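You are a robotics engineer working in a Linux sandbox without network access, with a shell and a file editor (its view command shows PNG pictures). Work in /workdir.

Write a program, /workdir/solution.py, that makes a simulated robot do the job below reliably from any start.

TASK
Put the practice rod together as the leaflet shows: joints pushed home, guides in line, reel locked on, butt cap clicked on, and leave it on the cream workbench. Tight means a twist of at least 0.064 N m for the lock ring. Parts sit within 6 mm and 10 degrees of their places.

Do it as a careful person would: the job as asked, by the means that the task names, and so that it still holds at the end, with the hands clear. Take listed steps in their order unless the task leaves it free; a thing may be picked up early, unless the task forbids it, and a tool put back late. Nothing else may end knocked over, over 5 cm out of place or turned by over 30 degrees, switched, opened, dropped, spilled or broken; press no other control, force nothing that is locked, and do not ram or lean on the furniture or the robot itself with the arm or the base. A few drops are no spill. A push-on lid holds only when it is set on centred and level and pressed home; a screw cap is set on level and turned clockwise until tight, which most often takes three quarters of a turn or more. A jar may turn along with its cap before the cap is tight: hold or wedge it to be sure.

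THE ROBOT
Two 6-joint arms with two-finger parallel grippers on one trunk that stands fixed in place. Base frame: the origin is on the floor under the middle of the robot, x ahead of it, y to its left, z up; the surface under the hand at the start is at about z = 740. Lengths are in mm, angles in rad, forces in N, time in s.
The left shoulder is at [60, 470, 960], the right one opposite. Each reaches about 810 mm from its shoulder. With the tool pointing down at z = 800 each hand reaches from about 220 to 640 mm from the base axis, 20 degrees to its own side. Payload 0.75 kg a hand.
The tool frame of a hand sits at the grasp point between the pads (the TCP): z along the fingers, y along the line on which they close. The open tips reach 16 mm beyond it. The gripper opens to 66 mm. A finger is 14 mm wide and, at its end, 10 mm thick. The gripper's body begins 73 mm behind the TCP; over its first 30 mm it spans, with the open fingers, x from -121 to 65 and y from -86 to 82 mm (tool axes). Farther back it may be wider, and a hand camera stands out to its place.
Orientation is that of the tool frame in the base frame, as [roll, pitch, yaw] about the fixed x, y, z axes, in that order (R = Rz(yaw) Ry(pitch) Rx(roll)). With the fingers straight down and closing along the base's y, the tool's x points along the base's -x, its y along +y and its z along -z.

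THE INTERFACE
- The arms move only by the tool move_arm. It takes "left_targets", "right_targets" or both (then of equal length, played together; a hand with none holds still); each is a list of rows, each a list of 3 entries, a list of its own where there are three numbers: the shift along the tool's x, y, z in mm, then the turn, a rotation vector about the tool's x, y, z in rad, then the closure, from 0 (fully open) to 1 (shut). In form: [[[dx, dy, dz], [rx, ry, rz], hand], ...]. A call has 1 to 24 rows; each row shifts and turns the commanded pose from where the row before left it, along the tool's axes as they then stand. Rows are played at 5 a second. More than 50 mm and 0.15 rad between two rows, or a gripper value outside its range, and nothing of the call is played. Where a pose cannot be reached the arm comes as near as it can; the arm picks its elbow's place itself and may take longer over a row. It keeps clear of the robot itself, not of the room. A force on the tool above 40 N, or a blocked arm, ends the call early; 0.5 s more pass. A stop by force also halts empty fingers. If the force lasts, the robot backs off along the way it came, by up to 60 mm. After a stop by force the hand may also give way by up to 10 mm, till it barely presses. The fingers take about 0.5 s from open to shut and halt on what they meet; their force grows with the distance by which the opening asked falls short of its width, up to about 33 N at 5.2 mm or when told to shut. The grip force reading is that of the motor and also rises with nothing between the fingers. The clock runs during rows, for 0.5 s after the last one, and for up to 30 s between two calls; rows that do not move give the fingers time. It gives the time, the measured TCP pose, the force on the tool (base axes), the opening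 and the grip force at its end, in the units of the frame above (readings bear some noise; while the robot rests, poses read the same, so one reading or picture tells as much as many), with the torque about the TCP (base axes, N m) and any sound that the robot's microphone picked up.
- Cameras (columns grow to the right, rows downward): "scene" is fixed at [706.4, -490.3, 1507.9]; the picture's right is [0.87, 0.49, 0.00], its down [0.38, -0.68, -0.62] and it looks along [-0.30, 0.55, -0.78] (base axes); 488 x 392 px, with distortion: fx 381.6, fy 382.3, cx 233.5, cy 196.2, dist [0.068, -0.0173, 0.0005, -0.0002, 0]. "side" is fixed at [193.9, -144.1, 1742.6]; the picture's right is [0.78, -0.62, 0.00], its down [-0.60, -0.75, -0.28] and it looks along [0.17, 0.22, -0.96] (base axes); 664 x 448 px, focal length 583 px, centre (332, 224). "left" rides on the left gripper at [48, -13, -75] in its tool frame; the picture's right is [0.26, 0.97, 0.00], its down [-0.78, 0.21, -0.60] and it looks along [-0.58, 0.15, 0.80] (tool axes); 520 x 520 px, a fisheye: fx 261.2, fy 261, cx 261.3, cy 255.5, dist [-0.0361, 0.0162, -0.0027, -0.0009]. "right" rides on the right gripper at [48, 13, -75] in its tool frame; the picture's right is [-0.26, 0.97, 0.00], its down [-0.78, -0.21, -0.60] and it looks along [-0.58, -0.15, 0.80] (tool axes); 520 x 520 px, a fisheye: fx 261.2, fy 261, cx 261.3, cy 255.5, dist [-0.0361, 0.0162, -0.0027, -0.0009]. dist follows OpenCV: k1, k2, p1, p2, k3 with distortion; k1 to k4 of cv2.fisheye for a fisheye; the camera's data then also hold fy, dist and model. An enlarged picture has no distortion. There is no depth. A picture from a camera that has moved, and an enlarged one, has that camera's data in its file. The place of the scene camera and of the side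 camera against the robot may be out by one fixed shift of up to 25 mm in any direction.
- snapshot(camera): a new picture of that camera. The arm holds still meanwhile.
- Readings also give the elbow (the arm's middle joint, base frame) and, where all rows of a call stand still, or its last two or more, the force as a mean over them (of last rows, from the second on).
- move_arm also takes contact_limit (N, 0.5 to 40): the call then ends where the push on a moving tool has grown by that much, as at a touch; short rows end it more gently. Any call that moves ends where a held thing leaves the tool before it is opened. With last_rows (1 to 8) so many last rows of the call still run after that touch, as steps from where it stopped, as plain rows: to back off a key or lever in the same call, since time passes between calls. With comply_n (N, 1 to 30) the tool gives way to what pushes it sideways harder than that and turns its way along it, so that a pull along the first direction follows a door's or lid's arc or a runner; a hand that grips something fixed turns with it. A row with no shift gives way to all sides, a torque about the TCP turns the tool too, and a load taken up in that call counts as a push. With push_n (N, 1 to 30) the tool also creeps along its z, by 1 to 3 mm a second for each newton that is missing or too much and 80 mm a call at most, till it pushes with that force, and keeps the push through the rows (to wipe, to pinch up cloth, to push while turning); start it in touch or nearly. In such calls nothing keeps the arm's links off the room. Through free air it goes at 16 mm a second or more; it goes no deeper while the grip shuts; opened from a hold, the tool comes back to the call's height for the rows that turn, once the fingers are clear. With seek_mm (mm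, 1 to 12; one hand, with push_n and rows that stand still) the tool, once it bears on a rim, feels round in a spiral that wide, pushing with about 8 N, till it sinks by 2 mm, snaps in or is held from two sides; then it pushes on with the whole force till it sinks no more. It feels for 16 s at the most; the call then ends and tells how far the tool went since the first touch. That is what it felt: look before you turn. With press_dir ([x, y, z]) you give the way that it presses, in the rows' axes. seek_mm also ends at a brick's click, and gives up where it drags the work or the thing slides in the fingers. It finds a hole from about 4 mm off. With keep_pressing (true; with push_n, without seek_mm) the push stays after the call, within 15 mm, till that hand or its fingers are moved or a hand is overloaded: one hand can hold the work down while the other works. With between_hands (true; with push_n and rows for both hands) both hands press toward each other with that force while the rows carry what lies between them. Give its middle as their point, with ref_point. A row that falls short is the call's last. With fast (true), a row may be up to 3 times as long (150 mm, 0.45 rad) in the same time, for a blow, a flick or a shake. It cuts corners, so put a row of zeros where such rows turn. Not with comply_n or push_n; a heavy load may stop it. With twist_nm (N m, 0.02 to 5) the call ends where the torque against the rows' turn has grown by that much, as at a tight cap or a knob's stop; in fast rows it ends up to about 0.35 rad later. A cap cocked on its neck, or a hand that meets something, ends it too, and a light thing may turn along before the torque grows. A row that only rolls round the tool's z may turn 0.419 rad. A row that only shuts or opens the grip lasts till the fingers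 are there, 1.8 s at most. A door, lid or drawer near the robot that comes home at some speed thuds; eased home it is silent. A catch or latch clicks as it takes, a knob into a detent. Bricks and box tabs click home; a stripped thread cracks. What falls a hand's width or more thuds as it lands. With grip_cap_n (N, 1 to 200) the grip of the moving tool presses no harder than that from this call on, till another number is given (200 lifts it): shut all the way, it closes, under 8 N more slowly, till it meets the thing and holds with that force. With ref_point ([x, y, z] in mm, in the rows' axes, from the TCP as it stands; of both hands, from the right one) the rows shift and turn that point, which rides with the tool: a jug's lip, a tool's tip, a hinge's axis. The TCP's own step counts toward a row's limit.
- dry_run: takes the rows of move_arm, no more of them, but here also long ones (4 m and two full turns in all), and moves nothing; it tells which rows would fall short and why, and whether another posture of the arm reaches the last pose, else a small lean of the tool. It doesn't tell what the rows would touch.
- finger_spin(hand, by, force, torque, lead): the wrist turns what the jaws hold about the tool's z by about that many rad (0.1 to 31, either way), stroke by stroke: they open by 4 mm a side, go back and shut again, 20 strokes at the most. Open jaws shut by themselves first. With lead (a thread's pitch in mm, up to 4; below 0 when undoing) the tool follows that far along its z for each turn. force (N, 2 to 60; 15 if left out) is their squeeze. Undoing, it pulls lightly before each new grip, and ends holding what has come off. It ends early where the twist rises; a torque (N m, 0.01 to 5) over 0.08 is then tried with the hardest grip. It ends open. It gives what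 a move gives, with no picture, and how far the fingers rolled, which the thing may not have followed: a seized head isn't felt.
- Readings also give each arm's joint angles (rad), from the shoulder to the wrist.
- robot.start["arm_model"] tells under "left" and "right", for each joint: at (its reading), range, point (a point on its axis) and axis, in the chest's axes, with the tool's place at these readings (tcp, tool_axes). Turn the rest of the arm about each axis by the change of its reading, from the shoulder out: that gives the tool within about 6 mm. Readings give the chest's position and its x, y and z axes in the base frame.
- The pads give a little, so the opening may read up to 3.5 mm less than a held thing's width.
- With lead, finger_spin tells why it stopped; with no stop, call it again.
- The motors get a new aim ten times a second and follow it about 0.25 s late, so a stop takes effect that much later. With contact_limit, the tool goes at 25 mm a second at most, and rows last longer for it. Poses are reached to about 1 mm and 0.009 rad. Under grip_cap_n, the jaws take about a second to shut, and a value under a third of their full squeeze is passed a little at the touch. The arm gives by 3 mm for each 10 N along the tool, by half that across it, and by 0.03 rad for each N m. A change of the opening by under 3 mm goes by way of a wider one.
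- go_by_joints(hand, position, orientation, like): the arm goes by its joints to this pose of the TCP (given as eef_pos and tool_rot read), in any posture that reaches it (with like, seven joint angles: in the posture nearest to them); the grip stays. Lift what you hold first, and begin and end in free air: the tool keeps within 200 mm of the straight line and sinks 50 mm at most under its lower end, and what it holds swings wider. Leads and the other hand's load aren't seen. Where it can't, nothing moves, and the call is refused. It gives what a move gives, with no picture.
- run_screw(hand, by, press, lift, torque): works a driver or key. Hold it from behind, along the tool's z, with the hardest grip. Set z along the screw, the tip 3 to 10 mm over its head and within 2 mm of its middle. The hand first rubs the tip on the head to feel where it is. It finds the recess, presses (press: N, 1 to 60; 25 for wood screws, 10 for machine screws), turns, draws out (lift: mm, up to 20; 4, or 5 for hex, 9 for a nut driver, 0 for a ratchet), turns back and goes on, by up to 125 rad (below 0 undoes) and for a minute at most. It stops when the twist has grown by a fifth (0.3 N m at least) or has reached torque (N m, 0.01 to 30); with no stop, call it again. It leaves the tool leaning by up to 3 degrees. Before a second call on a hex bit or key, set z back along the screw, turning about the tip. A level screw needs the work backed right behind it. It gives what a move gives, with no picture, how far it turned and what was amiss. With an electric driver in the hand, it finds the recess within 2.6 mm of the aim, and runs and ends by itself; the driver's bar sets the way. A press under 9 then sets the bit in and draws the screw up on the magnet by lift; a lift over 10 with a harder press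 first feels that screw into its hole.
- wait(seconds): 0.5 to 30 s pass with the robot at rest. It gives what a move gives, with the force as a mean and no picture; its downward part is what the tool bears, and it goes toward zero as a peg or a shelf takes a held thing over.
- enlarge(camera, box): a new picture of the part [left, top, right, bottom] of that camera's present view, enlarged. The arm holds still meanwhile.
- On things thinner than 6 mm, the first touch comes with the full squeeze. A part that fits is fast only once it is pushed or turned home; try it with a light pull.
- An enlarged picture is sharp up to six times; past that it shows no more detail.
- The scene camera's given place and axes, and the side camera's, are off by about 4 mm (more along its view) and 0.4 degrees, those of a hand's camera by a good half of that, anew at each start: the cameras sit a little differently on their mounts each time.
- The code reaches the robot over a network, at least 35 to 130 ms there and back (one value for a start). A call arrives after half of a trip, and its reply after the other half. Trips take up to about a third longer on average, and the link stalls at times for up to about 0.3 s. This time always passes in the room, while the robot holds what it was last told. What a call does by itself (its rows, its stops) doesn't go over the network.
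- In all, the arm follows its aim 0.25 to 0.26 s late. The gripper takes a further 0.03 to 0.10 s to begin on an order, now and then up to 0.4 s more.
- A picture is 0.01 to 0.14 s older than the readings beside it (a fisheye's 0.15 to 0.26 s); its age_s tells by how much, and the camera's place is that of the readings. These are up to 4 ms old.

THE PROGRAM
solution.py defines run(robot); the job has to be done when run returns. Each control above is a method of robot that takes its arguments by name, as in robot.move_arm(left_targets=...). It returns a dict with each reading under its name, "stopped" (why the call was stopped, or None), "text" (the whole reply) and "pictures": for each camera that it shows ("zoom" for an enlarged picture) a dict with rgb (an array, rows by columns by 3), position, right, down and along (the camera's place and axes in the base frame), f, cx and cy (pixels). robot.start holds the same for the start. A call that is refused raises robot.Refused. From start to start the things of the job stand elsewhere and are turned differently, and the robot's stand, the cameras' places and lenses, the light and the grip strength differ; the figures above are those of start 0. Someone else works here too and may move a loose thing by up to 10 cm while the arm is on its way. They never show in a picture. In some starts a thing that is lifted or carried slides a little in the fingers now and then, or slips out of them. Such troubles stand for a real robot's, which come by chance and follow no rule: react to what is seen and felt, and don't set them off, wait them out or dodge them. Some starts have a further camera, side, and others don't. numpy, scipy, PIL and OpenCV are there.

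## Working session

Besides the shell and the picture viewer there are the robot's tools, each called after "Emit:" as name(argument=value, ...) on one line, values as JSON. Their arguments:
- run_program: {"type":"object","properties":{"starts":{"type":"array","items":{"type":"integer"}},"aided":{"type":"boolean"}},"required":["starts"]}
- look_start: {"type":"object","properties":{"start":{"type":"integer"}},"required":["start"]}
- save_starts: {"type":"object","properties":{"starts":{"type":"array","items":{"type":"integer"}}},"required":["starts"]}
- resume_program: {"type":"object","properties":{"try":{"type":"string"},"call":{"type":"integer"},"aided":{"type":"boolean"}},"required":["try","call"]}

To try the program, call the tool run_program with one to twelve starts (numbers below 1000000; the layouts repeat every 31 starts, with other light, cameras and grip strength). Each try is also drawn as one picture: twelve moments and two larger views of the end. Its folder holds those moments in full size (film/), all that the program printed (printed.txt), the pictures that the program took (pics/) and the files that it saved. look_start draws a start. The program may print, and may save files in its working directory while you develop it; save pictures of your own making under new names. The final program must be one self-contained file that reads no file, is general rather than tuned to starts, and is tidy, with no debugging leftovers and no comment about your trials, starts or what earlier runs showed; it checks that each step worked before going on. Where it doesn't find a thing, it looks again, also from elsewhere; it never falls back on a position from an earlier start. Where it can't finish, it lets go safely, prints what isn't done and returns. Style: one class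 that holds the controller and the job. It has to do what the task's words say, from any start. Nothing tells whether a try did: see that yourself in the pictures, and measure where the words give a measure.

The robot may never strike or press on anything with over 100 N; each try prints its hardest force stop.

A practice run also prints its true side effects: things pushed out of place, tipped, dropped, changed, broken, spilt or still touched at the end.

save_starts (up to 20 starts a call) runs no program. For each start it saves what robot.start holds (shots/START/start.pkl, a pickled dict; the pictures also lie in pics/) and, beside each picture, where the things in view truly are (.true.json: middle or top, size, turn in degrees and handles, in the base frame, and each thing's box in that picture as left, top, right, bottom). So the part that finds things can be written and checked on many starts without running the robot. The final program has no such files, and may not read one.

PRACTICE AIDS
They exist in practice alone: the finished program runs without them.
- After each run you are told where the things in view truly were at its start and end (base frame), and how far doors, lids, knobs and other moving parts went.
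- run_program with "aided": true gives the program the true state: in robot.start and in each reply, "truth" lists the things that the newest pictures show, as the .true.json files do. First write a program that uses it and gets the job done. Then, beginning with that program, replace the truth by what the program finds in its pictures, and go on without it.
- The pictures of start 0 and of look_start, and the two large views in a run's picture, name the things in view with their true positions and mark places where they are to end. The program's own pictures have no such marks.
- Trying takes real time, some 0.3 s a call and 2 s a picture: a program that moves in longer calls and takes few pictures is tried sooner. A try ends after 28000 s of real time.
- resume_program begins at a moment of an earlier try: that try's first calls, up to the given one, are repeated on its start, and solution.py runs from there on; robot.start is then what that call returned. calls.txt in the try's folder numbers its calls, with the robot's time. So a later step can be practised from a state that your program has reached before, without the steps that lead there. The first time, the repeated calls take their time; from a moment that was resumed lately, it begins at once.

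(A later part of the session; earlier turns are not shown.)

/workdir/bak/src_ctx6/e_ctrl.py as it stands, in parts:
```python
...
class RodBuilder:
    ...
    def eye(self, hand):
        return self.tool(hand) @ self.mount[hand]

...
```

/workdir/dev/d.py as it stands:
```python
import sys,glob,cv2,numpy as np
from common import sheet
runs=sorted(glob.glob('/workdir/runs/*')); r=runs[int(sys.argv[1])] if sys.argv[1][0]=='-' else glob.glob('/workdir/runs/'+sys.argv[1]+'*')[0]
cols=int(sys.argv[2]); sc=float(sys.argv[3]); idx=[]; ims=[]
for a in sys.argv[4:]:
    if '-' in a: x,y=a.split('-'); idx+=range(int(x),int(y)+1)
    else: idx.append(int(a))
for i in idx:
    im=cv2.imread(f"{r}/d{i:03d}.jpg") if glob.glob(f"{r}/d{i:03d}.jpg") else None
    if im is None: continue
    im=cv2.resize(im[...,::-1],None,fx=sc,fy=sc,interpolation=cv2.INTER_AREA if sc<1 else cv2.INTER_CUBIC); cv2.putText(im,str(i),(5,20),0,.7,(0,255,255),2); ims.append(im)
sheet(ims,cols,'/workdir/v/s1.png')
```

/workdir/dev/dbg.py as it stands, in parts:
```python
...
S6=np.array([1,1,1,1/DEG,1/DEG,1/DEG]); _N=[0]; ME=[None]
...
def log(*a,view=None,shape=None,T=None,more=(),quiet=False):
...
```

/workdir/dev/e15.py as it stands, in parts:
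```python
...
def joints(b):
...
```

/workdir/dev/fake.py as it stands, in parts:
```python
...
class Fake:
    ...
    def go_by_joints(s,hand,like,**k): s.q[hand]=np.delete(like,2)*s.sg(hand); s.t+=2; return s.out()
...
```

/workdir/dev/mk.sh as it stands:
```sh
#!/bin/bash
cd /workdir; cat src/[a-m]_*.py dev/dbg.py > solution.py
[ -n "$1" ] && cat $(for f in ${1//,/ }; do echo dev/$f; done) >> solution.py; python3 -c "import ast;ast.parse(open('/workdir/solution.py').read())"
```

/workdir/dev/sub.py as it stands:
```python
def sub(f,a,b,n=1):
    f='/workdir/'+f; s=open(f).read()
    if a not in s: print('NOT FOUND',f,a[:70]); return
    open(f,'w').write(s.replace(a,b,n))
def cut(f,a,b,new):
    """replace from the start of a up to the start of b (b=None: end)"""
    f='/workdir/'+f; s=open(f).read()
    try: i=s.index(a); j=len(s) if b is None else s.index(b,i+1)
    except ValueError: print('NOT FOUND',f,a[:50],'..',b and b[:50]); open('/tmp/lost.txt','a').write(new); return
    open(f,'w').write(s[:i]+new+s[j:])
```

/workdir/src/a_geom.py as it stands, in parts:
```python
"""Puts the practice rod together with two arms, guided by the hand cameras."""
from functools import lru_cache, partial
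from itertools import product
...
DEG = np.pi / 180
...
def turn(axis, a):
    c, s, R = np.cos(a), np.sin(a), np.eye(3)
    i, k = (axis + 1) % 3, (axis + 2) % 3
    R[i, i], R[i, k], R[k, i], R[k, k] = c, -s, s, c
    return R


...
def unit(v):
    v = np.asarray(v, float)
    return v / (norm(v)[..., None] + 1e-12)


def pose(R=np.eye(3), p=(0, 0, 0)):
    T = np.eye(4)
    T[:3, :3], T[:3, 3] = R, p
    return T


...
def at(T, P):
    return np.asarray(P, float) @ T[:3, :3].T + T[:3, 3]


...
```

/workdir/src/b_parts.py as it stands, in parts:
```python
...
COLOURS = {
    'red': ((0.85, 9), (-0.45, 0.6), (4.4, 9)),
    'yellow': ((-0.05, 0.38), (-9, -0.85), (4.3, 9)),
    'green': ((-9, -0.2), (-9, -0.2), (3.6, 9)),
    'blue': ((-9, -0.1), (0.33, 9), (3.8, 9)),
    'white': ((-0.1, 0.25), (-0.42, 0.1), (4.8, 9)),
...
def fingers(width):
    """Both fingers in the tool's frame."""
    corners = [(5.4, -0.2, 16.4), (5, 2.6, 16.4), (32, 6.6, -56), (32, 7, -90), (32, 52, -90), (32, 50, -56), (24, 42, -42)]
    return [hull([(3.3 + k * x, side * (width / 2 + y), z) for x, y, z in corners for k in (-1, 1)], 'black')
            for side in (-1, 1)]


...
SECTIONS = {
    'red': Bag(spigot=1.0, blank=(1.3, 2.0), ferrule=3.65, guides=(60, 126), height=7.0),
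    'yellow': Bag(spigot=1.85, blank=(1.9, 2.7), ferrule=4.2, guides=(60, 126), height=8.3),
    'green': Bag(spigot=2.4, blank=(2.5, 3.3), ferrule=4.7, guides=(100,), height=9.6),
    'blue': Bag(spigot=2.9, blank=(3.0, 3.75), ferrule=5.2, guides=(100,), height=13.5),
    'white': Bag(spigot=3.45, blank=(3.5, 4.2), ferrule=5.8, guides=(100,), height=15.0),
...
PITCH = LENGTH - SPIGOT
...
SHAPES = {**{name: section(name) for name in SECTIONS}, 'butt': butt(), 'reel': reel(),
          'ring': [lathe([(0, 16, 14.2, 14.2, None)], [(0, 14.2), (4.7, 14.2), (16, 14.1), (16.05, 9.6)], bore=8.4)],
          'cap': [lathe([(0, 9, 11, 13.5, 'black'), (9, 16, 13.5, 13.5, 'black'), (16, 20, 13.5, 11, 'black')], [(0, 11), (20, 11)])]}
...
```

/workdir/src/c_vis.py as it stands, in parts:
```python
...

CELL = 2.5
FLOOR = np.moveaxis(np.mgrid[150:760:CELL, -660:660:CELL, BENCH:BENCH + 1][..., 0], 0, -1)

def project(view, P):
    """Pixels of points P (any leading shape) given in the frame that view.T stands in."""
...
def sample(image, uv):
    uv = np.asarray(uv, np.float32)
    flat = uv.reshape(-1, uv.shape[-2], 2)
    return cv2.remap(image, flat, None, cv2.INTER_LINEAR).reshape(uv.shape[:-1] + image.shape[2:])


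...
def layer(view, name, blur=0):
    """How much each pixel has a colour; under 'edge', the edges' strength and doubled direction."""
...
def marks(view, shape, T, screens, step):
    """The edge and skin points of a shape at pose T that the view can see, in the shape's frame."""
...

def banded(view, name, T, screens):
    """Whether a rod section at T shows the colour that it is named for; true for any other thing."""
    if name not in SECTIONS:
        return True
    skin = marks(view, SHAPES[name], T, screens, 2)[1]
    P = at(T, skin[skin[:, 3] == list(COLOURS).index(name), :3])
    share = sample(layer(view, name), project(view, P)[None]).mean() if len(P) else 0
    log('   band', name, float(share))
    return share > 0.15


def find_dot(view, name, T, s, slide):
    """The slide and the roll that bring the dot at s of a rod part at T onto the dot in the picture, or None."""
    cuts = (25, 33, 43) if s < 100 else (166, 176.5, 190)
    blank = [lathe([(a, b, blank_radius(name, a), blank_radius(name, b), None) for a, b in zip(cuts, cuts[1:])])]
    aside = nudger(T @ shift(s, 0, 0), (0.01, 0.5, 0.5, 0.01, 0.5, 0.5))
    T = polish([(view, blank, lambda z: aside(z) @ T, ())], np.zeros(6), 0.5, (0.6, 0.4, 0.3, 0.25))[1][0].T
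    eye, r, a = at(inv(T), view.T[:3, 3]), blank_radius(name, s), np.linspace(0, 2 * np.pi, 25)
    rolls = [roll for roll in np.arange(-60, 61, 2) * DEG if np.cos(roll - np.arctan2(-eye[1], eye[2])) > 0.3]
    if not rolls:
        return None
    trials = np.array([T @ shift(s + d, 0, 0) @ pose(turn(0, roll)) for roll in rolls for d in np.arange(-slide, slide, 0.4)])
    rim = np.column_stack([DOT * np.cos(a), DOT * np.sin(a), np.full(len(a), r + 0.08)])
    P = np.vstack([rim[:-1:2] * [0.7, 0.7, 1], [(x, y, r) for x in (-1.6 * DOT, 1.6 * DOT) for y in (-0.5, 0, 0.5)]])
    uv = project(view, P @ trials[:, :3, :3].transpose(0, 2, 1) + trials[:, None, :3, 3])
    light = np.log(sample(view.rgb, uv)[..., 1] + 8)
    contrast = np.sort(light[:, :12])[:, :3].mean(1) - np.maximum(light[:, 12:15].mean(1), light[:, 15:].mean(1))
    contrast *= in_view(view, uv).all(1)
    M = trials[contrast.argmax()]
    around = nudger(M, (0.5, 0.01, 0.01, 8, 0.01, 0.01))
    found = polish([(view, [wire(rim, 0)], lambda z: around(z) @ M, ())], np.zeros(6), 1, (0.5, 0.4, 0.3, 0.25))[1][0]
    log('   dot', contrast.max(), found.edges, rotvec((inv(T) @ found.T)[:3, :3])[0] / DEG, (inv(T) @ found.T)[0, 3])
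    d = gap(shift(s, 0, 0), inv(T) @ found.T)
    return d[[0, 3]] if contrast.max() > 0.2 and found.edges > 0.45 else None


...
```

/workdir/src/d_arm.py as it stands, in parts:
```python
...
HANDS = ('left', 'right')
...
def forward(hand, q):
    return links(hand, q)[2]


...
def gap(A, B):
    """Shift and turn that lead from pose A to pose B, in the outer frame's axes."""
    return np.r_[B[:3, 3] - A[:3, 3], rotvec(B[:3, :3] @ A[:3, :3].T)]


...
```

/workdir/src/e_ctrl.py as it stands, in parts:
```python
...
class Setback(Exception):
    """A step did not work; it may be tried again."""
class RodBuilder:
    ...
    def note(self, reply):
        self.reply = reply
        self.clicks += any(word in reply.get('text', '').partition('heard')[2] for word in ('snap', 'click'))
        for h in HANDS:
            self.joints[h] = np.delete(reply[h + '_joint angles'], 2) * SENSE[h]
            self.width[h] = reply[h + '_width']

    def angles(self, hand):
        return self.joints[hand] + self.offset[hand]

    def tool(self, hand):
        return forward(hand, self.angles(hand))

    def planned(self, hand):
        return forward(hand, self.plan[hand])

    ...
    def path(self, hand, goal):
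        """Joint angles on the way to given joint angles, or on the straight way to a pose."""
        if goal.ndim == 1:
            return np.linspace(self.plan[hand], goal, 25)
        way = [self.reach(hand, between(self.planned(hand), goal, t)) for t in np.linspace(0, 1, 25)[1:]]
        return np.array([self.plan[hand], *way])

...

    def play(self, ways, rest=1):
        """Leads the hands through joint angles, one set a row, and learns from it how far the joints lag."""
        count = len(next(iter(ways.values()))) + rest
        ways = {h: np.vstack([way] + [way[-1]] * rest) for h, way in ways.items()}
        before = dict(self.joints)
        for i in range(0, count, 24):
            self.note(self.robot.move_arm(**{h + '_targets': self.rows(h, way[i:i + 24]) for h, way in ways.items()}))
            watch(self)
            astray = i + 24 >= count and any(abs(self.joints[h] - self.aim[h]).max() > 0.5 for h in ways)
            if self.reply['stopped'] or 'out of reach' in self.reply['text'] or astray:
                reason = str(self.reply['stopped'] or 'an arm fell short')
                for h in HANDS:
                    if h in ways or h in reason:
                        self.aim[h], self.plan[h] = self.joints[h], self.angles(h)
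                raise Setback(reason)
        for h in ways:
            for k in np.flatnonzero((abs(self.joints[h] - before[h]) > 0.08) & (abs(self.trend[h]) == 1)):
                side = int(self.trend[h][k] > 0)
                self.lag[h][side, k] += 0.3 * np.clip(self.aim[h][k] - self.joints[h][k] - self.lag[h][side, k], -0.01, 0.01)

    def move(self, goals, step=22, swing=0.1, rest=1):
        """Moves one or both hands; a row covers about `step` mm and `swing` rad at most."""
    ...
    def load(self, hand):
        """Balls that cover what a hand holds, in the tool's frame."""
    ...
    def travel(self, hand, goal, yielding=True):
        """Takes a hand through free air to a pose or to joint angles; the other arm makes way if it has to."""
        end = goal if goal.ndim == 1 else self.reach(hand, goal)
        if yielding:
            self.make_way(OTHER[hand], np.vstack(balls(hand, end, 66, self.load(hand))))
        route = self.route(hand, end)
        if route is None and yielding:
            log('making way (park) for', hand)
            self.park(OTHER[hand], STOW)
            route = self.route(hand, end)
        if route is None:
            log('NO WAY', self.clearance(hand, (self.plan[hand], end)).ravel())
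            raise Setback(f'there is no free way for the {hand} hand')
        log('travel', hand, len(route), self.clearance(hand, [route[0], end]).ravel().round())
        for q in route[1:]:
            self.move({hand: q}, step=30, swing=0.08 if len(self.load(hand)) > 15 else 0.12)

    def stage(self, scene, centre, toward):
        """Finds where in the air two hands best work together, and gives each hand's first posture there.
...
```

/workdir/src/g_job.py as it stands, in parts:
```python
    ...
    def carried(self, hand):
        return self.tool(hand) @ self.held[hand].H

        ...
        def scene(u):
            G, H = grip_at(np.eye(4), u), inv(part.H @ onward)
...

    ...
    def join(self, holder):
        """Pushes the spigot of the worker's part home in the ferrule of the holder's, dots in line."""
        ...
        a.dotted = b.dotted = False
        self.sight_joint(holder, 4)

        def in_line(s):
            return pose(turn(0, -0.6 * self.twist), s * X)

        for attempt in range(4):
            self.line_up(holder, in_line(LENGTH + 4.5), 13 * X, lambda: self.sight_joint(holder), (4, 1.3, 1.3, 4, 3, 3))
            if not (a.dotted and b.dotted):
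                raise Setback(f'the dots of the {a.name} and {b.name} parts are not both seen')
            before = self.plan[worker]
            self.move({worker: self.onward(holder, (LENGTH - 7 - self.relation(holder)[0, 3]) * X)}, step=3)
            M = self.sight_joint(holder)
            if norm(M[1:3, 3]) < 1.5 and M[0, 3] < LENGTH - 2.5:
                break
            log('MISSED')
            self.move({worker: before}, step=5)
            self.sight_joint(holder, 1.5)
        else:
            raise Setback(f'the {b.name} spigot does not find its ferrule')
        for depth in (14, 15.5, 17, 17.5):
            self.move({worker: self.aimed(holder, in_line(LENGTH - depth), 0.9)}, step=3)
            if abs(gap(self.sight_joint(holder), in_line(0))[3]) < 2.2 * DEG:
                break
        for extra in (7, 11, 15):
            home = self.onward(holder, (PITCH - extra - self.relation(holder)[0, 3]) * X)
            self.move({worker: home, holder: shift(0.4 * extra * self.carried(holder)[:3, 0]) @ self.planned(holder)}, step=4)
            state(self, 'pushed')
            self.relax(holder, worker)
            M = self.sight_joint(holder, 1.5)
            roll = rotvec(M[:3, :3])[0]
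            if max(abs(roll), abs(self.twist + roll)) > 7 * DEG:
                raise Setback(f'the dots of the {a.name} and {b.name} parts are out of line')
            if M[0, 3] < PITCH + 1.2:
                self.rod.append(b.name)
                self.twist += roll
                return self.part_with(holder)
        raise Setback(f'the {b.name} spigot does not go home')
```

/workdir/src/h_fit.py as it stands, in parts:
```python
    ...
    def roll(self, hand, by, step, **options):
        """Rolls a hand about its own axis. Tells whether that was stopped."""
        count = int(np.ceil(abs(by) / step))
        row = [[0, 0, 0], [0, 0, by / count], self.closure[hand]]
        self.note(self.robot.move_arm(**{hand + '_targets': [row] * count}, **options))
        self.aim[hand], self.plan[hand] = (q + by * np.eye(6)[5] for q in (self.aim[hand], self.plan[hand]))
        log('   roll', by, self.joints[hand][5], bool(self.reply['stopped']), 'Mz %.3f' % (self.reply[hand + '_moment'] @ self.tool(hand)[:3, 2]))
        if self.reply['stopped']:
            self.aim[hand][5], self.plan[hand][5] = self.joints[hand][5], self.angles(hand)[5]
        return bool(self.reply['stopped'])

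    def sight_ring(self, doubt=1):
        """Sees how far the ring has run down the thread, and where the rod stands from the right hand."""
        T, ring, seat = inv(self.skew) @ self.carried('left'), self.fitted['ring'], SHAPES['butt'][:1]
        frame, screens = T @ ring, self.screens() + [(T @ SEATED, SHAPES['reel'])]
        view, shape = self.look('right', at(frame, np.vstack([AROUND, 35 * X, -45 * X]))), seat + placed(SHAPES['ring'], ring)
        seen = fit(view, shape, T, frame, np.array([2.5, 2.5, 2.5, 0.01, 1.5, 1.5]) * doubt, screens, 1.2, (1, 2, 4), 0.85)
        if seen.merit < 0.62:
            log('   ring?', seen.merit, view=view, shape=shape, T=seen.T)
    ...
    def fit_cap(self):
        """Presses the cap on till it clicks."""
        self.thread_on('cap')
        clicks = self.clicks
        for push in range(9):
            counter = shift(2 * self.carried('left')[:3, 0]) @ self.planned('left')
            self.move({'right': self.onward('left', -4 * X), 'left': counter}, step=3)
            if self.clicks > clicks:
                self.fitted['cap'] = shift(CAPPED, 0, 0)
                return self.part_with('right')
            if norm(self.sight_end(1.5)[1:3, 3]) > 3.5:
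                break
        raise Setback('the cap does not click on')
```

View /workdir/v/s1.png

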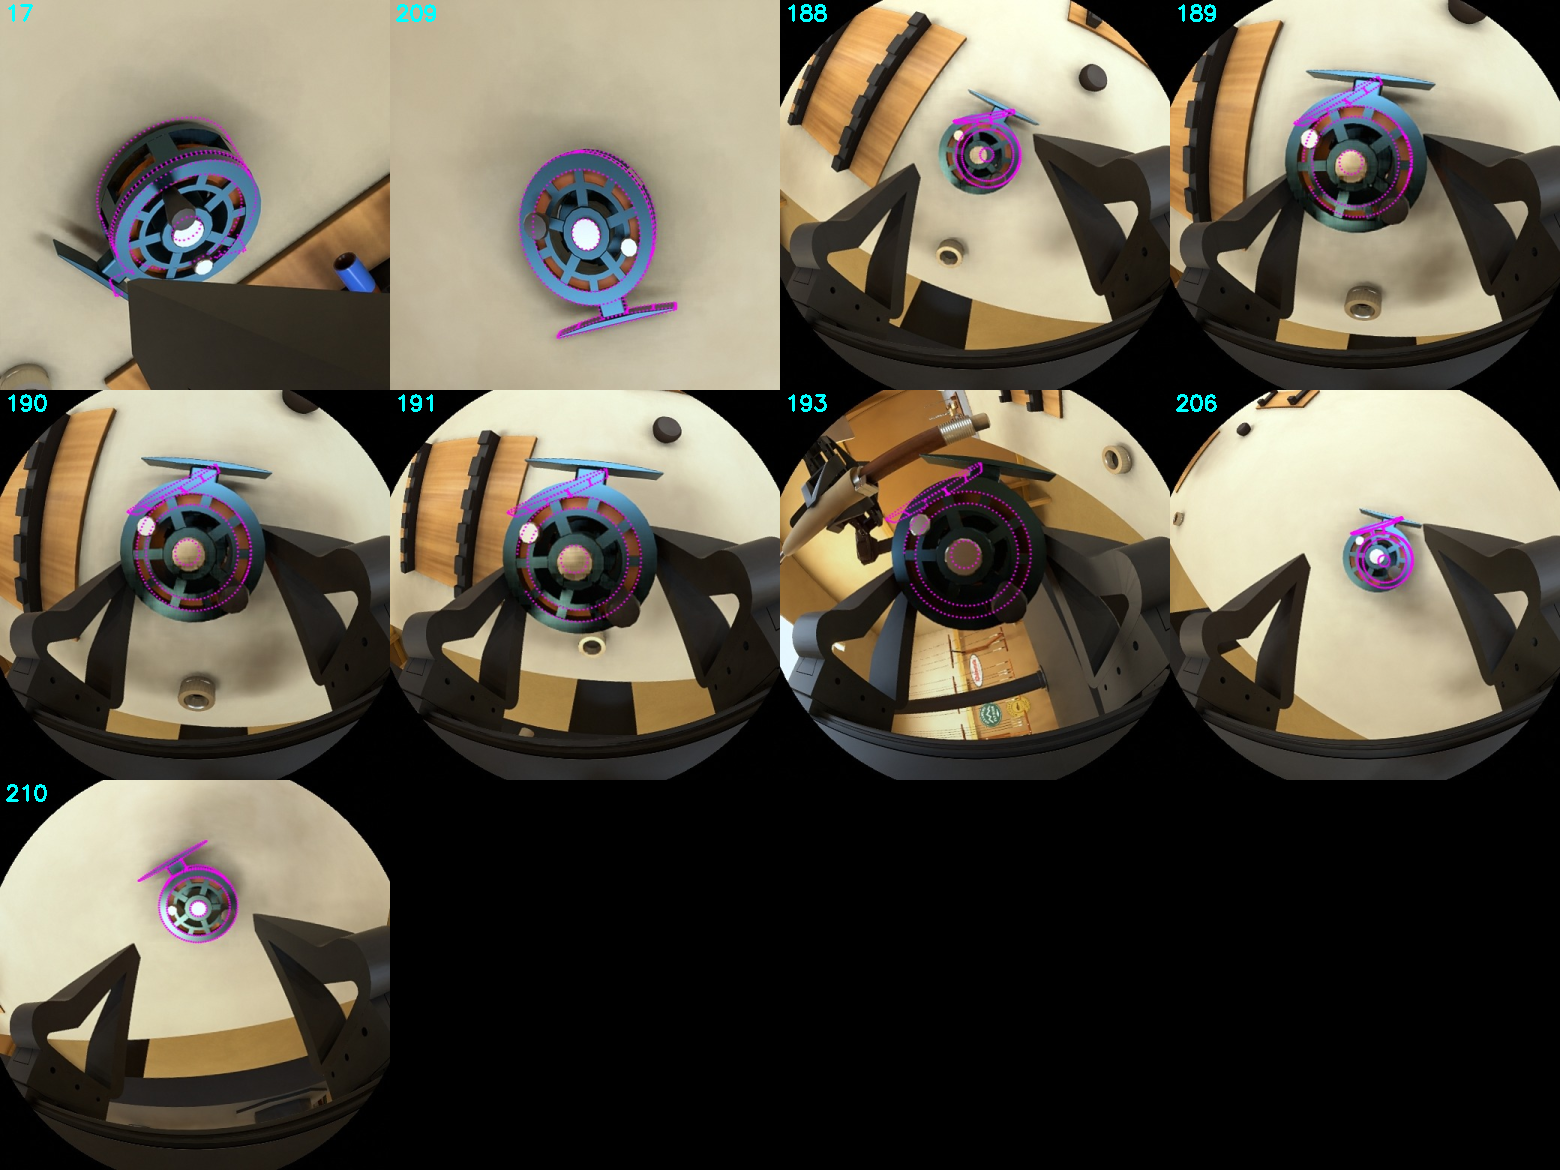

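```bash
cd /workdir && cat > dev/mer.py <<'E'
import glob,re,sys,collections,numpy as np
D=collections.defaultdict(list)
for pat in sys.argv[1:]:
  for f in sorted(glob.glob(f'/workdir/runs/{pat}*/log.txt')):
    run=f.split('/')[-2].replace('_start','/')
    for l in open(f):
        m=re.match(r' *[\d.]+ \[(\d+)\] (see|hold|cal) (\w+) ?([a-z]*) ([\d.]+)',l)
        if m: D[m[2],m[4]].append((float(m[5]),f'{run}:{m[1]}'))
        m=re.match(r' *[\d.]+ \[(\d+)\] spot \w+ (\w+) ([\d.]+) \[.*\] (.*)',l)
        if m:
            v=float(re.search(m[2]+r' ([\d.]+)',m[4])[1]); D['spot',m[2]].append((v,f'{run}:{m[1]}'))
        m=re.match(r' *([\d.]+) +band (\w+) ([\d.]+)',l)
        if m: D['band',m[2]].append((float(m[3]),f'{run}@{m[1]}'))
for k in sorted(D):
    v=sorted(D[k]); print(*k,len(v),'med %.2f'%np.median([x[0] for x in v]),' '.join(f'{a:.2f}({b})' for a,b in v[:3] if k[0]!='x'), '| p10 %.2f'%np.percentile([x[0] for x in v],10))
E
mkdir -p /tmp/ex; python3 dev/mer.py 039 040_start31 040_start34 040_start37 040_start53; grep -h offsets runs/040*/log.txt | cut -c1-200; grep -h " mount " runs/040*/log.txt | cut -c1-80 | tr '\n' ';'
```

```text
band blue 8 med 0.87 0.67(040/37@600.1) 0.77(040/31@331.9) 0.84(040/34@298.3) | p10 0.74
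band green 9 med 0.96 0.94(040/53@219.2) 0.95(040/53@217.8) 0.96(040/31@240.8) | p10 0.95
band red 8 med 0.64 0.42(040/34@121.9) 0.52(040/34@119.8) 0.55(040/31@133.2) | p10 0.49
band white 8 med 1.00 0.98(040/34@364.3) 0.99(040/37@666.1) 0.99(040/53@360.0) | p10 0.99
band yellow 8 med 0.99 0.89(040/34@161.9) 0.91(040/37@168.4) 0.97(040/37@166.4) | p10 0.90
cal  48 med 0.97 0.84(040/37:8) 0.85(040/34:12) 0.85(040/34:14) | p10 0.86
hold blue 29 med 1.09 1.01(040/31:133) 1.02(040/31:110) 1.02(040/31:132) | p10 1.02
hold butt 96 med 0.90 0.79(040/53:215) 0.79(040/53:216) 0.79(040/53:217) | p10 0.81
hold cap 8 med 0.98 0.89(040/31:230) 0.96(040/34:202) 0.98(040/31:228) | p10 0.94
hold green 20 med 1.08 0.97(040/34:74) 0.98(040/31:89) 1.01(040/53:99) | p10 1.01
hold red 17 med 1.01 0.93(040/53:58) 0.95(040/37:34) 0.96(040/31:30) | p10 0.96
hold reel 12 med 0.97 0.79(040/31:166) 0.79(040/53:170) 0.81(040/37:284) | p10 0.79
hold ring 13 med 0.89 0.81(040/31:26) 0.84(040/31:25) 0.86(040/37:305) | p10 0.84
hold white 20 med 1.06 0.87(040/31:136) 0.92(040/31:140) 0.97(040/31:118) | p10 0.96
hold yellow 61 med 1.05 0.88(040/53:77) 0.89(040/34:55) 0.93(040/37:67) | p10 0.99
see blue 90 med 0.94 0.66(039/4:100) 0.72(039/4:99) 0.73(039/4:101) | p10 0.77
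see butt 141 med 0.82 0.52(039/4:127) 0.55(039/4:125) 0.55(039/4:126) | p10 0.63
see cap 22 med 0.99 0.77(039/11:215) 0.78(039/11:216) 0.80(039/5:237) | p10 0.81
see green 62 med 0.95 0.80(039/11:58) 0.81(039/4:44) 0.83(039/4:47) | p10 0.87
see red 64 med 0.94 0.79(039/8:16) 0.80(039/11:17) 0.80(039/4:16) | p10 0.90
see reel 32 med 0.92 0.74(039/11:135) 0.76(039/4:134) 0.79(039/11:132) | p10 0.81
see ring 28 med 0.90 0.69(040/31:22) 0.72(040/31:21) 0.75(039/11:177) | p10 0.78
see white 60 med 0.94 0.78(039/8:117) 0.79(039/5:114) 0.80(039/4:110) | p10 0.82
see yellow 105 med 0.95 0.80(039/11:37) 0.81(039/4:39) 0.82(039/4:20) | p10 0.88
spot butt 4 med 1.09 1.04(040/31:16) 1.08(040/53:17) 1.10(040/34:16) | p10 1.05
spot cap 16 med 0.32 0.11(040/53:36) 0.12(040/53:26) 0.18(040/53:45) | p10 0.15
spot reel 15 med 0.66 0.10(040/34:27) 0.18(040/34:25) 0.32(040/34:26) | p10 0.24
spot rest 5 med 1.04 0.47(040/53:2) 1.03(040/31:2) 1.04(040/53:3) | p10 0.69
spot ring 24 med 0.29 0.00(040/53:41) 0.05(040/53:39) 0.12(040/53:22) | p10 0.12
  94.5  offsets [-0.81 -0.39  0.71  1.38 -0.77 -3.04] [-0.82 -0.13  0.2   1.96  1.01 -2.26] [387.84 136.16] -60.01 misfit 2.47 edge 207.50
 102.7  offsets [ 1.03 -0.1  -0.08 -1.43  3.53 -1.62] [ 0.05 -0.41  0.8   0.7   1.14  1.69] [502.72 208.17] -80.18 misfit 2.99 edge 220.00
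  90.1  offsets [-0.13 -0.06  0.07 -0.15  1.94 -0.24] [ 1.37  0.39 -0.19 -4.11  1.78  0.62] [394.64 304.87] -97.93 misfit 1.81 edge 175.00
  85.4  offsets [-0.23 -0.33  0.56 -1.13 -2.79 -1.53] [ 1.6   0.04 -0.09 -5.81  0.71  3.02] [522.87 292.4 ] -62.34 misfit 2.46 edge 230.00
  95.5  offsets [-0.55 -0.19  0.12  1.25 -0.09  2.47] [-0.83 -0.56  0.08  3.33  0.46 -5.5 ] [484.15 229.09] -102.17 misfit 2.64 edge 277.50
  82.8  offsets [-0.07 -0.45  0.73 -0.16 -0.28  2.93] [-0.83 -0.25  0.48  2.06  0.4  -2.36] [452.68  96.76] -89.68 misfit 2.31 edge 177.50
   2.8  mount left 0.98 [ 43.32  -9.4  -72.05];   6.7  mount right 0.97 [ 44.26  11.81 -72.9 ];   1.6  mount left 0.99 [ 47.52 -15.02 -73.18];   5.5  mount right 0.99 [ 44.4   13.14 -72.46];   1.4  mount left 0.98 [ 45.6  -13.48 -72.19];   5.6  mount right 0.99 [ 45.36  12.95 -73.8 ];   2.6  mount left 0.99 [ 47.16 -12.13 -74.21];   6.6  mount right 0.99 [ 50.94  15.55 -77.38];   2.0  mount left 0.99 [ 49.66 -10.53 -77.43];   6.8  mount right 0.99 [ 47.31  13.2  -77.34];   3.6  mount left 0.99 [ 48.59 -11.42 -78.07];   6.5  mount right 0.99 [ 46.61  13.76 -75.96];
```

```bash
cd /workdir && for s in 34 53; do echo == $s; grep -E "spot|lookout" runs/040_start$s/log.txt | cut -c1-110; done; grep -E "\] see (left|right) (reel|ring|butt|cap)" runs/040_start{31,34,37,53}/log.txt | awk '{print $5,$6}' | sort | awk '{a[$1]=a[$1]" "$2} END{for(k in a) print k,a[k]}'
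```

```text
== 34
   8.3 [1] lookout left [ 468.3   322.35 1019.83]
   8.3 [2] spot left rest 0.68 [524.91 200.91 768.65] rest 1.10 0.69
 106.2 [15] lookout right [ 431.65 -139.61 1012.96]
 106.2 [16] spot right butt 0.89 [554.84 -57.4  763.21] butt 1.10 0.64
 106.2 [17] spot right reel 0.89 [371.76  36.79 748.93] reel 0.36 0.59
 106.2 [18] spot right reel 0.87 [420.33  49.52 745.61] reel 0.70 0.71
 106.2 [19] spot right reel 0.86 [369.72  12.81 743.44] reel 0.38 0.62
 106.2 [20] spot right reel 0.86 [407.98 -21.81 760.23] reel 0.72 0.07
 106.2 [21] spot right ring 0.98 [ 464.87 -227.42  735.84] ring 0.40 0.00 cap 1.11 0.62
 106.2 [22] spot right ring 0.98 [ 459.12 -115.92  739.71] ring 0.93 0.00 cap 0.53 0.00
 106.2 [23] spot right cap 0.98 [ 464.59 -227.49  737.38] ring 0.37 0.00 cap 1.16 0.85
 111.3 [24] lookout right [ 503.15 -158.14  984.33]
 111.3 [25] spot right reel 0.59 [471.21  78.15 761.42] reel 0.18 0.04
 111.3 [26] spot right reel 0.57 [418.9   40.41 761.03] reel 0.32 0.55
 111.3 [27] spot right reel 0.56 [ 580.32 -131.12  760.88] reel 0.10 0.00
 111.3 [28] spot right reel 0.56 [560.   287.79 759.45] reel 0.66 0.00
 115.5 [29] lookout right [ 330.57 -115.84 1018.46]
 115.5 [30] spot right reel 0.94 [428.52  38.66 761.51] reel 1.04 0.65
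== 53
   9.2 [1] lookout left [ 465.55  323.09 1021.65]
   9.2 [2] spot left rest 0.51 [465.04 164.49 766.43] rest 0.47 0.24
   9.2 [3] spot left rest 0.49 [468.67  98.09 765.93] rest 1.04 0.68
  86.2 [16] lookout right [ 421.9  -147.06 1011.86]
  86.2 [17] spot right butt 0.92 [ 506.56 -117.56  762.62] butt 1.08 0.72
  86.2 [18] spot right reel 0.84 [ 340.86 -112.88  756.27] reel 0.33 0.59
  86.2 [19] spot right reel 0.83 [ 394.9  -109.1   761.48] reel 1.02 0.47
  86.2 [20] spot right ring 0.91 [ 713.91 -295.17  738.91] ring 0.17 0.00 cap 0.34 0.65
  86.2 [21] spot right ring 0.86 [676.15  88.97 741.55] ring 0.20 0.00 cap 0.29 0.00
  86.2 [22] spot right ring 0.85 [ 506.66 -137.92  742.02] ring 0.12 0.00 cap 0.11 0.03
  86.2 [23] spot right ring 0.85 [593.38  66.23 741.72] ring 0.31 0.00 cap 0.34 0.15
  86.2 [24] spot right cap 0.91 [ 716.93 -303.05  742.81] ring 0.18 0.00 cap 0.32 0.65
  86.2 [25] spot right cap 0.86 [672.37  87.17 743.01] ring 0.21 0.00 cap 0.29 0.00
  86.2 [26] spot right cap 0.85 [ 507.45 -137.14  739.79] ring 0.11 0.00 cap 0.12 0.02
  86.2 [27] spot right cap 0.85 [590.48  69.48 740.67] ring 0.32 0.00 cap 0.37 0.15
  91.7 [28] lookout right [ 518.2  -146.9  1010.94]
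  91.7 [29] spot right ring 0.87 [ 699.35 -298.38  742.23] ring 0.15 0.00 cap 0.14 0.08
  91.7 [30] spot right ring 0.83 [ 636.69 -292.6   741.65] ring 0.27 0.00 cap 0.29 0.14
  91.7 [31] spot right ring 0.82 [ 620.56 -154.51  742.32] ring 0.32 0.00 cap 0.31 0.22
  91.7 [32] spot right ring 0.82 [ 522.23 -136.26  740.96] ring 0.13 0.00 cap 0.08 0.05
  91.7 [33] spot right cap 0.87 [ 697.78 -302.79  744.92] ring 0.15 0.00 cap 0.31 0.61
  91.7 [34] spot right cap 0.83 [ 633.57 -289.34  739.72] ring 0.27 0.00 cap 0.26 0.14
  91.7 [35] spot right cap 0.82 [ 619.09 -155.39  738.25] ring 0.34 0.00 cap 0.35 0.24
  91.7 [36] spot right cap 0.82 [ 498.16 -141.37  738.81] ring 0.11 0.00 cap 0.11 0.03
  96.2 [37] lookout right [ 334.5   -88.57 1017.5 ]
  96.2 [38] spot right ring 0.90 [ 717.43 -307.84  739.83] ring 0.16 0.00 cap 0.29 0.46
  96.2 [39] spot right ring 0.87 [158.02 132.59 740.1 ] ring 0.05 0.00 cap 0.25 1.00
  96.2 [40] spot right ring 0.86 [ 545.73 -391.14  743.76] ring 0.38 0.00 cap 0.38 0.00
  96.2 [41] spot right ring 0.86 [162.46 175.46 740.17] ring 0.00 0.00 cap 0.16 0.82
  96.2 [42] spot right cap 0.90 [ 717.28 -312.91  741.02] ring 0.16 0.00 cap 0.26 0.47
  96.2 [43] spot right cap 0.87 [151.59 135.17 743.81] ring 0.05 0.00 cap 0.25 1.00
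  96.2 [44] spot right cap 0.86 [ 543.46 -391.41  743.13] ring 0.42 0.00 cap 0.39 0.00
  96.2 [45] spot right cap 0.86 [162.49 175.85 740.3 ] ring -0.01 0.00 cap 0.18 0.89
 101.0 [46] lookout right [ 490.18 -303.7  1018.89]
 101.0 [47] spot right ring 0.89 [ 341.48 -448.81  737.07] ring 0.42 0.00 cap 1.17 0.96
 101.0 [48] spot right ring 0.87 [ 528.34 -382.55  741.32] ring 0.24 0.00 cap 0.25 0.01
 101.0 [49] spot right ring 0.87 [ 680.51 -153.28  737.1 ] ring 0.26 0.00 cap 0.18 0.00
 101.0 [50] spot right ring 0.86 [ 691.45 -281.38  738.97] ring 0.20 0.00 cap 0.28 0.48
 101.0 [51] spot right cap 0.89 [ 340.94 -447.86  738.76] ring 0.46 0.00 cap 1.17 0.93
 105.6 [52] lookout left [ 447.23  111.29 1011.26]
 105.6 [53] spot left ring 0.90 [ 297.03 -314.12  736.34] ring 0.82 0.00 cap 0.82 0.10
 105.6 [54] spot left ring 0.85 [ 299.48 -301.3   744.86] ring 0.82 0.00 cap 0.74 0.10
left  butt butt butt butt butt butt butt butt reel reel reel reel ring ring ring
cap  1.09 1.11
right  butt butt butt butt butt butt butt butt butt butt butt butt butt butt butt butt butt cap cap cap cap cap cap cap cap reel reel reel reel reel reel reel reel reel reel ring ring ring ring ring ring ring ring
butt  0.97 0.99 1.05
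```

```bash
cd /workdir && python3 dev/mer.py 040_start31 040_start34 040_start37 040_start53 | grep -E "^see"; python3 dev/mer.py 040_start35 040_start43 | grep -E "^(see|hold) (ring|cap|butt|red)"; cd dev; python3 d.py 040_start31 4 0.6 20-27
```

```text
see blue 24 med 0.97 0.81(040/53:122) 0.83(040/31:111) 0.88(040/53:121) | p10 0.89
see butt 28 med 1.00 0.86(040/53:164) 0.89(040/31:239) 0.91(040/31:240) | p10 0.91
see cap 10 med 1.12 1.02(040/31:225) 1.09(040/31:226) 1.09(040/37:357) | p10 1.08
see green 17 med 1.01 0.90(040/31:91) 0.91(040/37:160) 0.92(040/53:101) | p10 0.92
see red 16 med 1.02 0.93(040/31:32) 0.93(040/31:33) 0.94(040/34:35) | p10 0.94
see reel 14 med 0.99 0.92(040/31:163) 0.95(040/37:281) 0.97(040/31:162) | p10 0.96
see ring 11 med 0.90 0.69(040/31:22) 0.72(040/31:21) 0.84(040/31:186) | p10 0.72
see white 16 med 0.98 0.85(040/53:145) 0.88(040/53:144) 0.91(040/31:135) | p10 0.90
see yellow 56 med 0.99 0.89(040/31:51) 0.90(040/37:85) 0.90(040/37:93) | p10 0.93
hold butt 44 med 0.94 0.88(040/43:272) 0.90(040/43:187) 0.90(040/43:214) | p10 0.90
hold cap 2 med 1.00 0.93(040/43:264) 1.07(040/43:262) | p10 0.94
hold red 8 med 1.00 0.90(040/35:35) 0.97(040/35:42) 0.99(040/35:34) | p10 0.95
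hold ring 6 med 0.92 0.82(040/43:26) 0.87(040/43:224) 0.91(040/43:226) | p10 0.84
see butt 15 med 1.00 0.85(040/43:120) 0.91(040/43:121) 0.91(040/43:122) | p10 0.91
see cap 2 med 1.18 1.17(040/43:260) 1.19(040/43:261) | p10 1.17
see red 8 med 1.00 0.95(040/35:33) 0.96(040/35:36) 0.96(040/35:37) | p10 0.96
see ring 5 med 0.89 0.87(040/43:223) 0.88(040/43:27) 0.89(040/43:22) | p10 0.87
```

View /workdir/v/s1.png

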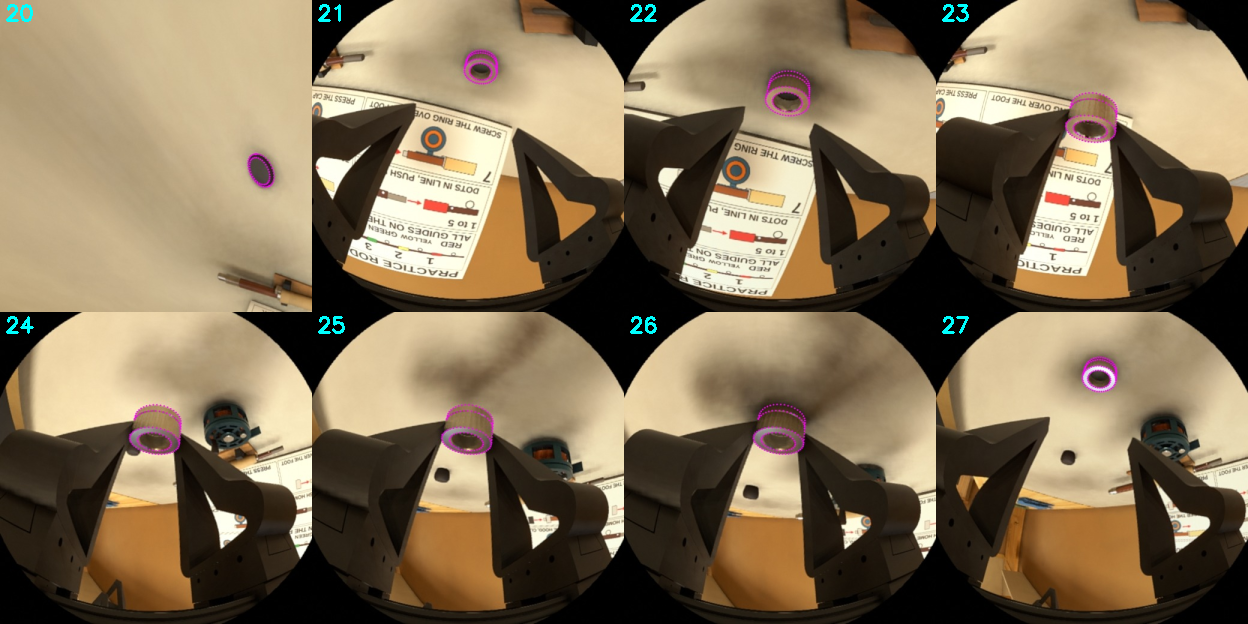

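```bash
cd /workdir && tail -14 runs/040_start35/log.txt | cut -c1-200; grep -h "free place" runs/040*/log.txt | cut -c1-120; python3 - <<'E'
import json,glob
for s in (0,3,4,6,12,22):
    f=glob.glob(f'/workdir/shots/{s}/pics/*scene.true.json')[0]; d=json.load(open(f)); d=d if isinstance(d,list) else next(v for v in d.values() if isinstance(v,list))
    print(s,[(t['top'][0]-340,t.get('yaw')) for t in d if 'workbench' in t['name']])
E
```

```text
 559.5  travel left 3 [34. 56. 29. 64.]
 563.0 [170] see left white 0.30 0.13 260 [-0.37 12.1  -3.12  2.92 -4.66  0.58]
 563.0  SETBACK 15 the white part is not where it was see < hand_over < step < attempt
 563.0 [171] hold right blue 1.00 0.36 104 at [59.43 -0.87  2.21] off [-0.84 -0.85  2.05] dir [ 0.93 -0.    0.38] g -179.58 w 4.60
 563.0  free place (-65, array([205.,  28., 753.]), array([-0.03, -1.  ])) 120
 563.0  travel left 4 [ 27.  64. 348.  43.]
 580.1  travel right 3 [ 342.   57.  116. -134.]
 590.3 [172] hold right blue 1.10 0.74 102 at [59.89 -0.32  0.5 ] off [-0.18 -0.32  0.47] dir [ 0.93 -0.    0.36] g 179.98 w 4.60
 594.1 [173] hold right blue 0.99 0.74 102 at [60.04 -0.34  0.15] off [-0.06 -0.34  0.15] dir [ 0.93 -0.    0.37] g -179.21 w 4.60
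 596.4  down right p [208.3  -25.35 760.07] lag [  0.33  22.43  -2.03  -0.6  -10.62  -6.77] F [-1.5, -7.4, 11.5] w 4.60 23.20  
 596.4 [174] hold right blue 1.08 0.74 102 at [59.98 -0.49  0.06] off [-0.03 -0.49  0.07] dir [0.93 0.   0.37] g -178.53 w 4.60
 601.9 [175] see right blue 0.97 0.52 304 [-24.06   1.67 -13.44  -0.08 -24.96  -1.51]
 601.9  travel left 2 [367.  43. 367.  43.]
 604.8  travel right 3 [330.  -7. 709.  43.]
 113.2  free place (-111, array([344., -99., 740.]), array([0., 0.])) 120
 884.6  free place (-25, array([ 506., -279.,  756.]), array([-0.07, -1.  ])) 120
 850.3  free place (-108, array([ 362., -269.,  756.]), array([ 0.12, -0.99])) 120
 563.0  free place (-65, array([205.,  28., 753.]), array([-0.03, -1.  ])) 120
 109.9  free place (-73, array([491., -64., 757.]), array([-0.62, -0.79])) 120
1263.4  free place (-115, array([ 426., -266.,  756.]), array([ 0.14, -0.99])) 120
 114.4  free place (-101, array([341.,  47., 740.]), array([0., 0.])) 120
 506.7  free place (-100, array([ 529., -282.,  753.]), array([-0.71,  0.7 ])) 120
 626.2  free place (-135, array([ 436., -453.,  753.]), array([0.51, 0.86])) 120
 780.4  free place (-74, array([ 493., -328.,  757.]), array([ 0.87, -0.49])) 120
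1108.2  free place (-78, array([ 366., -268.,  756.]), array([ 0.07, -1.  ])) 120
1114.2  free place (-72, array([ 366., -269.,  756.]), array([ 0.07, -1.  ])) 120
 820.5  free place (-112, array([ 346., -269.,  756.]), array([ 0.15, -0.99])) 120
0 [(185.0, -90.0)]
3 [(235.0, -90.0)]
4 [(185.0, -90.0)]
6 [(235.0, -90.0)]
12 [(285.0, -90.0)]
22 [(185.0, -90.0)]
```

View /workdir/runs/040_start35/film.png

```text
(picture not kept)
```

```bash
cd /workdir && cp -r src bak/src_ctx7 && cat > /tmp/ed.py <<'E'
from sub import *
# re-anchoring
sub('src/a_geom.py','from functools import','from contextlib import suppress\nfrom functools import')
cut('src/e_ctrl.py',"            astray = i + 24 >= count","        for h in ways:\n            for k in",
'''            if self.reply['stopped']:
                for h in HANDS:
                    if h in ways or h in self.reply['stopped']:
                        self.aim[h], self.plan[h] = self.joints[h], self.angles(h)
                raise Setback(self.reply['stopped'])
            astray = i + 24 >= count and any(abs(self.joints[h] - self.aim[h]).max() > 0.5 for h in ways)
            if astray or 'out of reach' in self.reply['text']:
                for h in ways:
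                    self.anchor(h)
                raise Setback('an arm fell short')
''')
sub('src/e_ctrl.py','    def play(self, ways','''    def anchor(self, hand):
        """Commands the pose in which an arm stands, so that the rows that follow start from a known one."""
        self.plan[hand], self.trend[hand] = self.angles(hand), np.zeros(6)
        self.aim[hand] = self.joints[hand] + self.lag[hand].mean(0)
        T = forward(hand, self.aim[hand])
        with suppress(self.robot.Refused):
            self.note(self.robot.go_by_joints(hand=hand, position=T[:3, 3].tolist(), like=list(self.reply[hand + '_joint angles']),
                                              orientation=Rotation.from_matrix(T[:3, :3]).as_euler('xyz').tolist()))
            log('anchored', hand, (self.aim[hand] - self.joints[hand]) * 1e3)

    def play(self, ways''')
sub('src/e_ctrl.py','''            self.move({hand: q}, step=30, swing=0.08 if len(self.load(hand)) > 15 else 0.12)
''','''            self.move({hand: q}, step=30, swing=0.08 if len(self.load(hand)) > 15 else 0.12)
        log('   residual', hand, gap(self.tool(hand), self.planned(hand)) * S6)
''')
# joints home
cut('src/g_job.py',"        for extra in (7, 11, 15):","            home =","        for extra in (8, 12, 16, 20):\n")
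sub('src/g_job.py',"        for depth in (14, 15.5, 17, 17.5):","        clicks = self.clicks\n        for depth in (14, 15.5, 17, 17.5):")
sub('src/g_job.py',"if M[0, 3] < PITCH + 1.2:","if M[0, 3] < PITCH + (1 if self.clicks > clicks else -0.15):")
# dots all round
sub('src/c_vis.py',"    rolls = [roll for roll in np.arange(-60, 61, 2) * DEG if np.cos(roll - np.arctan2(-eye[1], eye[2])) > 0.3]\n    if not rolls:\n        return None\n",
"    rolls = np.arctan2(-eye[1], eye[2]) + np.arange(-72, 73, 2) * DEG\n")
sub('src/c_vis.py',"contrast.max() > 0.2 and","contrast.max() > 0.3 and")
cut('src/g_job.py',"            if not (a.dotted and b.dotted):","            before = self.plan[worker]",
'''            if b.name == 'butt' and not b.dotted:
                sides = [unit(at(inv(self.carried(worker)), self.eye(h)[:3, 3])[1:]) for h in HANDS]
                b.H = b.H @ pose(turn(0, np.arctan2(*np.sum(sides, 0) * [1, -1])))
                raise Setback('the dot of the butt part is turned away from both cameras')
            if not (a.dotted and b.dotted):
                raise Setback(f'the dots of the {a.name} and {b.name} parts are not both seen')
''')
# thresholds
cut('src/c_vis.py','def banded(','def find_dot(','''def convincing(view, name, found, screens, margin=0.0):
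    """Whether a fit is good, and shows the colour that tells the thing from others: a band, the reel's foot, the cap's black."""
    if found.merit < MERIT.get(name, 0.72) + margin:
        return False
    if name in ('butt', 'rest'):
        return True
    colour, shape = (name, SHAPES[name]) if name in SECTIONS else ('teal', SHAPES[name]) if name == 'reel' else ('black', SHAPES['cap'])
    skin = marks(view, shape, found.T, screens, 2)[1]
    skin = skin[(skin[:, 3] == list(COLOURS).index(colour)) & (skin[:, 2] < (6 if name == 'reel' else np.inf))]
    share = sample(layer(view, colour), project(view, at(found.T, skin[:, :3]))[None]).mean() if len(skin) > 3 else 0
    log('   band', name, float(share))
    return share < 0.4 if name == 'ring' else share > (0.15 if name in SECTIONS else 0.4)


''')
sub('src/c_vis.py','CELL = 2.5\n',"MERIT = {'reel': 0.82, 'ring': 0.6, 'cap': 0.85}\nCELL = 2.5\n")
E
cd dev && PYTHONPATH=. python3 /tmp/ed.py && cat V.py | head -30 && cat > /tmp/t1.py <<'E'
import sys,glob,pickle,re; sys.path.insert(0,'/workdir'); sys.path.insert(0,'/workdir/dev')
import numpy as np, solution as S
from types import SimpleNamespace as Bag
out={}
last=[None]
S.log=lambda *a,**k: last.__setitem__(0,a[-1])
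for f in sorted(glob.glob('/workdir/runs/040*/log.txt')):
    for l in open(f):
        m=re.match(r' *[\d.]+ \[(\d+)\] (see|spot) \w+ (reel|ring|cap) ',l)
        if not m: continue
        d=pickle.load(open(f.replace('log.txt','d%03d.pkl'%int(m[1])),'rb'))
        v=Bag(rgb=d['rgb'].astype(np.float32),T=d['T'],model=d['model'],dist=d['dist'],f=d['f'],c=d['c'],maps={})
        merit=float(l.split(m[3]+' ')[1].split()[0]) if m[2]=='see' else float(l.split(m[3]+' ')[-1].split()[0])
        if merit<0.58: continue
        scr=[(d['tools'][h],S.fingers(d['width'][h])) for h in S.HANDS]
        S.convincing(v,m[3],Bag(merit=2,T=d['fitT']),scr)
        out.setdefault(m[3],[]).append(f'{merit:.2f}/{last[0]:.2f}')
for k,v in out.items(): print(k,*sorted(v))
E
./mk.sh && python3 /tmp/t1.py
```

```text
import sys,pickle,glob,json,time
from PIL import Image
for f in ('a_geom','b_parts','c_vis','d_arm'): exec(open(f'/workdir/src/{f}.py').read())
np.set_printoptions(precision=2,suppress=True,linewidth=200)
from common import load,truth,sheet,pic,CAM
def draw(view,shape,T,screens=(),step=2.,sc=1,im=None,col=(255,0,255),gam=1):
    if im is None: im=cv2.resize((255*(view.rgb/255)**gam).astype(np.uint8),None,fx=sc,fy=sc,interpolation=cv2.INTER_CUBIC)
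    e,k=marks(view,shape,T,screens,step)
    for u in project(view,at(T,e[:,:3])): cv2.circle(im,tuple(int(round(x*16)) for x in (u+.5)*sc-.5),14,col,-1,cv2.LINE_AA,4)
    return im
def crop(im,view,shape,T,sc=1,m=20):
    e,k=marks(view,shape,T,(),2.); u=project(view,at(T,e[:,:3]))*sc
    a=np.maximum(u.min(0)-m,0).astype(int); b=(u.max(0)+m).astype(int); return im[a[1]:b[1],a[0]:b[0]]
def lab(im,t): im=np.ascontiguousarray(im); cv2.putText(im,t,(4,14),0,.5,(0,0,0),3); cv2.putText(im,t,(4,14),0,.5,(0,255,255),1); return im
import lib0
MOUNT={'left':pose(CAM['left'][:3,:3],[48,-13,-75.3]),'right':pose(CAM['right'][:3,:3],[48,13,-75.3])}
def calib(pics,h,w=66.):
    r=fit([make_view(p,MOUNT[h]) for p in pics],finger_outline(w),np.eye(4),shift(MOUNT[h][:3,3]),(2.5,1.8,2.8,.2,.2,.2))
    return inv(r.T)@MOUNT[h],r
# rest frame -> section pose
SLOT={'yellow':(-68,1,'R'),'blue':(-34,1,'D'),'red':(0,1,'L'),'white':(34,-1,'L'),'green':(68,-1,'R')}
def slot(n):
    v,d,g=SLOT[n]; x=X*d; left=np.cross(Z,-x); z={'L':left,'R':-left,'D':-Z}[g]
    return pose(axes_xz(x,z),[-100*d,v,0])
def moved(shape,T):
    out=[]
    for s in shape:
        if s.kind=='lathe': out.append(lathe(s.parts,s.rims,T@s.T))
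        elif s.kind=='wire': out.append(wire(at(T,s.points),s.gauge))
    return out
reel 0.65/0.93 0.65/0.97 0.65/0.97 0.66/0.00 0.70/0.03 0.70/0.73 0.70/0.94 0.72/0.00 0.83/0.97 0.92/0.63 0.95/0.48 0.96/0.19 0.97/0.59 0.97/0.63 0.98/0.38 0.98/0.38 0.98/0.47 0.98/0.57 0.99/0.43 0.99/0.46 0.99/0.51 1.00/0.45 1.00/0.59 1.00/0.59 1.01/0.58 1.02/0.43 1.02/0.56 1.03/0.57 1.04/0.64 1.06/0.66 1.07/0.66 1.07/0.71
ring 0.59/0.72 0.69/0.15 0.72/0.00 0.82/0.05 0.82/0.08 0.84/0.00 0.85/0.02 0.85/0.08 0.86/0.06 0.87/0.02 0.88/0.00 0.88/0.00 0.89/0.21 0.90/0.00 0.91/0.00 0.91/0.00 0.93/0.00 0.93/0.00 0.93/0.00 0.95/0.00 0.95/0.00 0.96/0.00 0.96/0.00 0.97/0.00
cap 1.02/0.66 1.09/0.71 1.09/0.82 1.09/0.90 1.10/0.78 1.11/0.77 1.13/0.80 1.14/0.78 1.14/0.79 1.14/0.88 1.15/0.91 1.15/0.94 1.16/0.84 1.17/0.96 1.17/0.97 1.18/0.95 1.19/0.99 1.19/1.00
```

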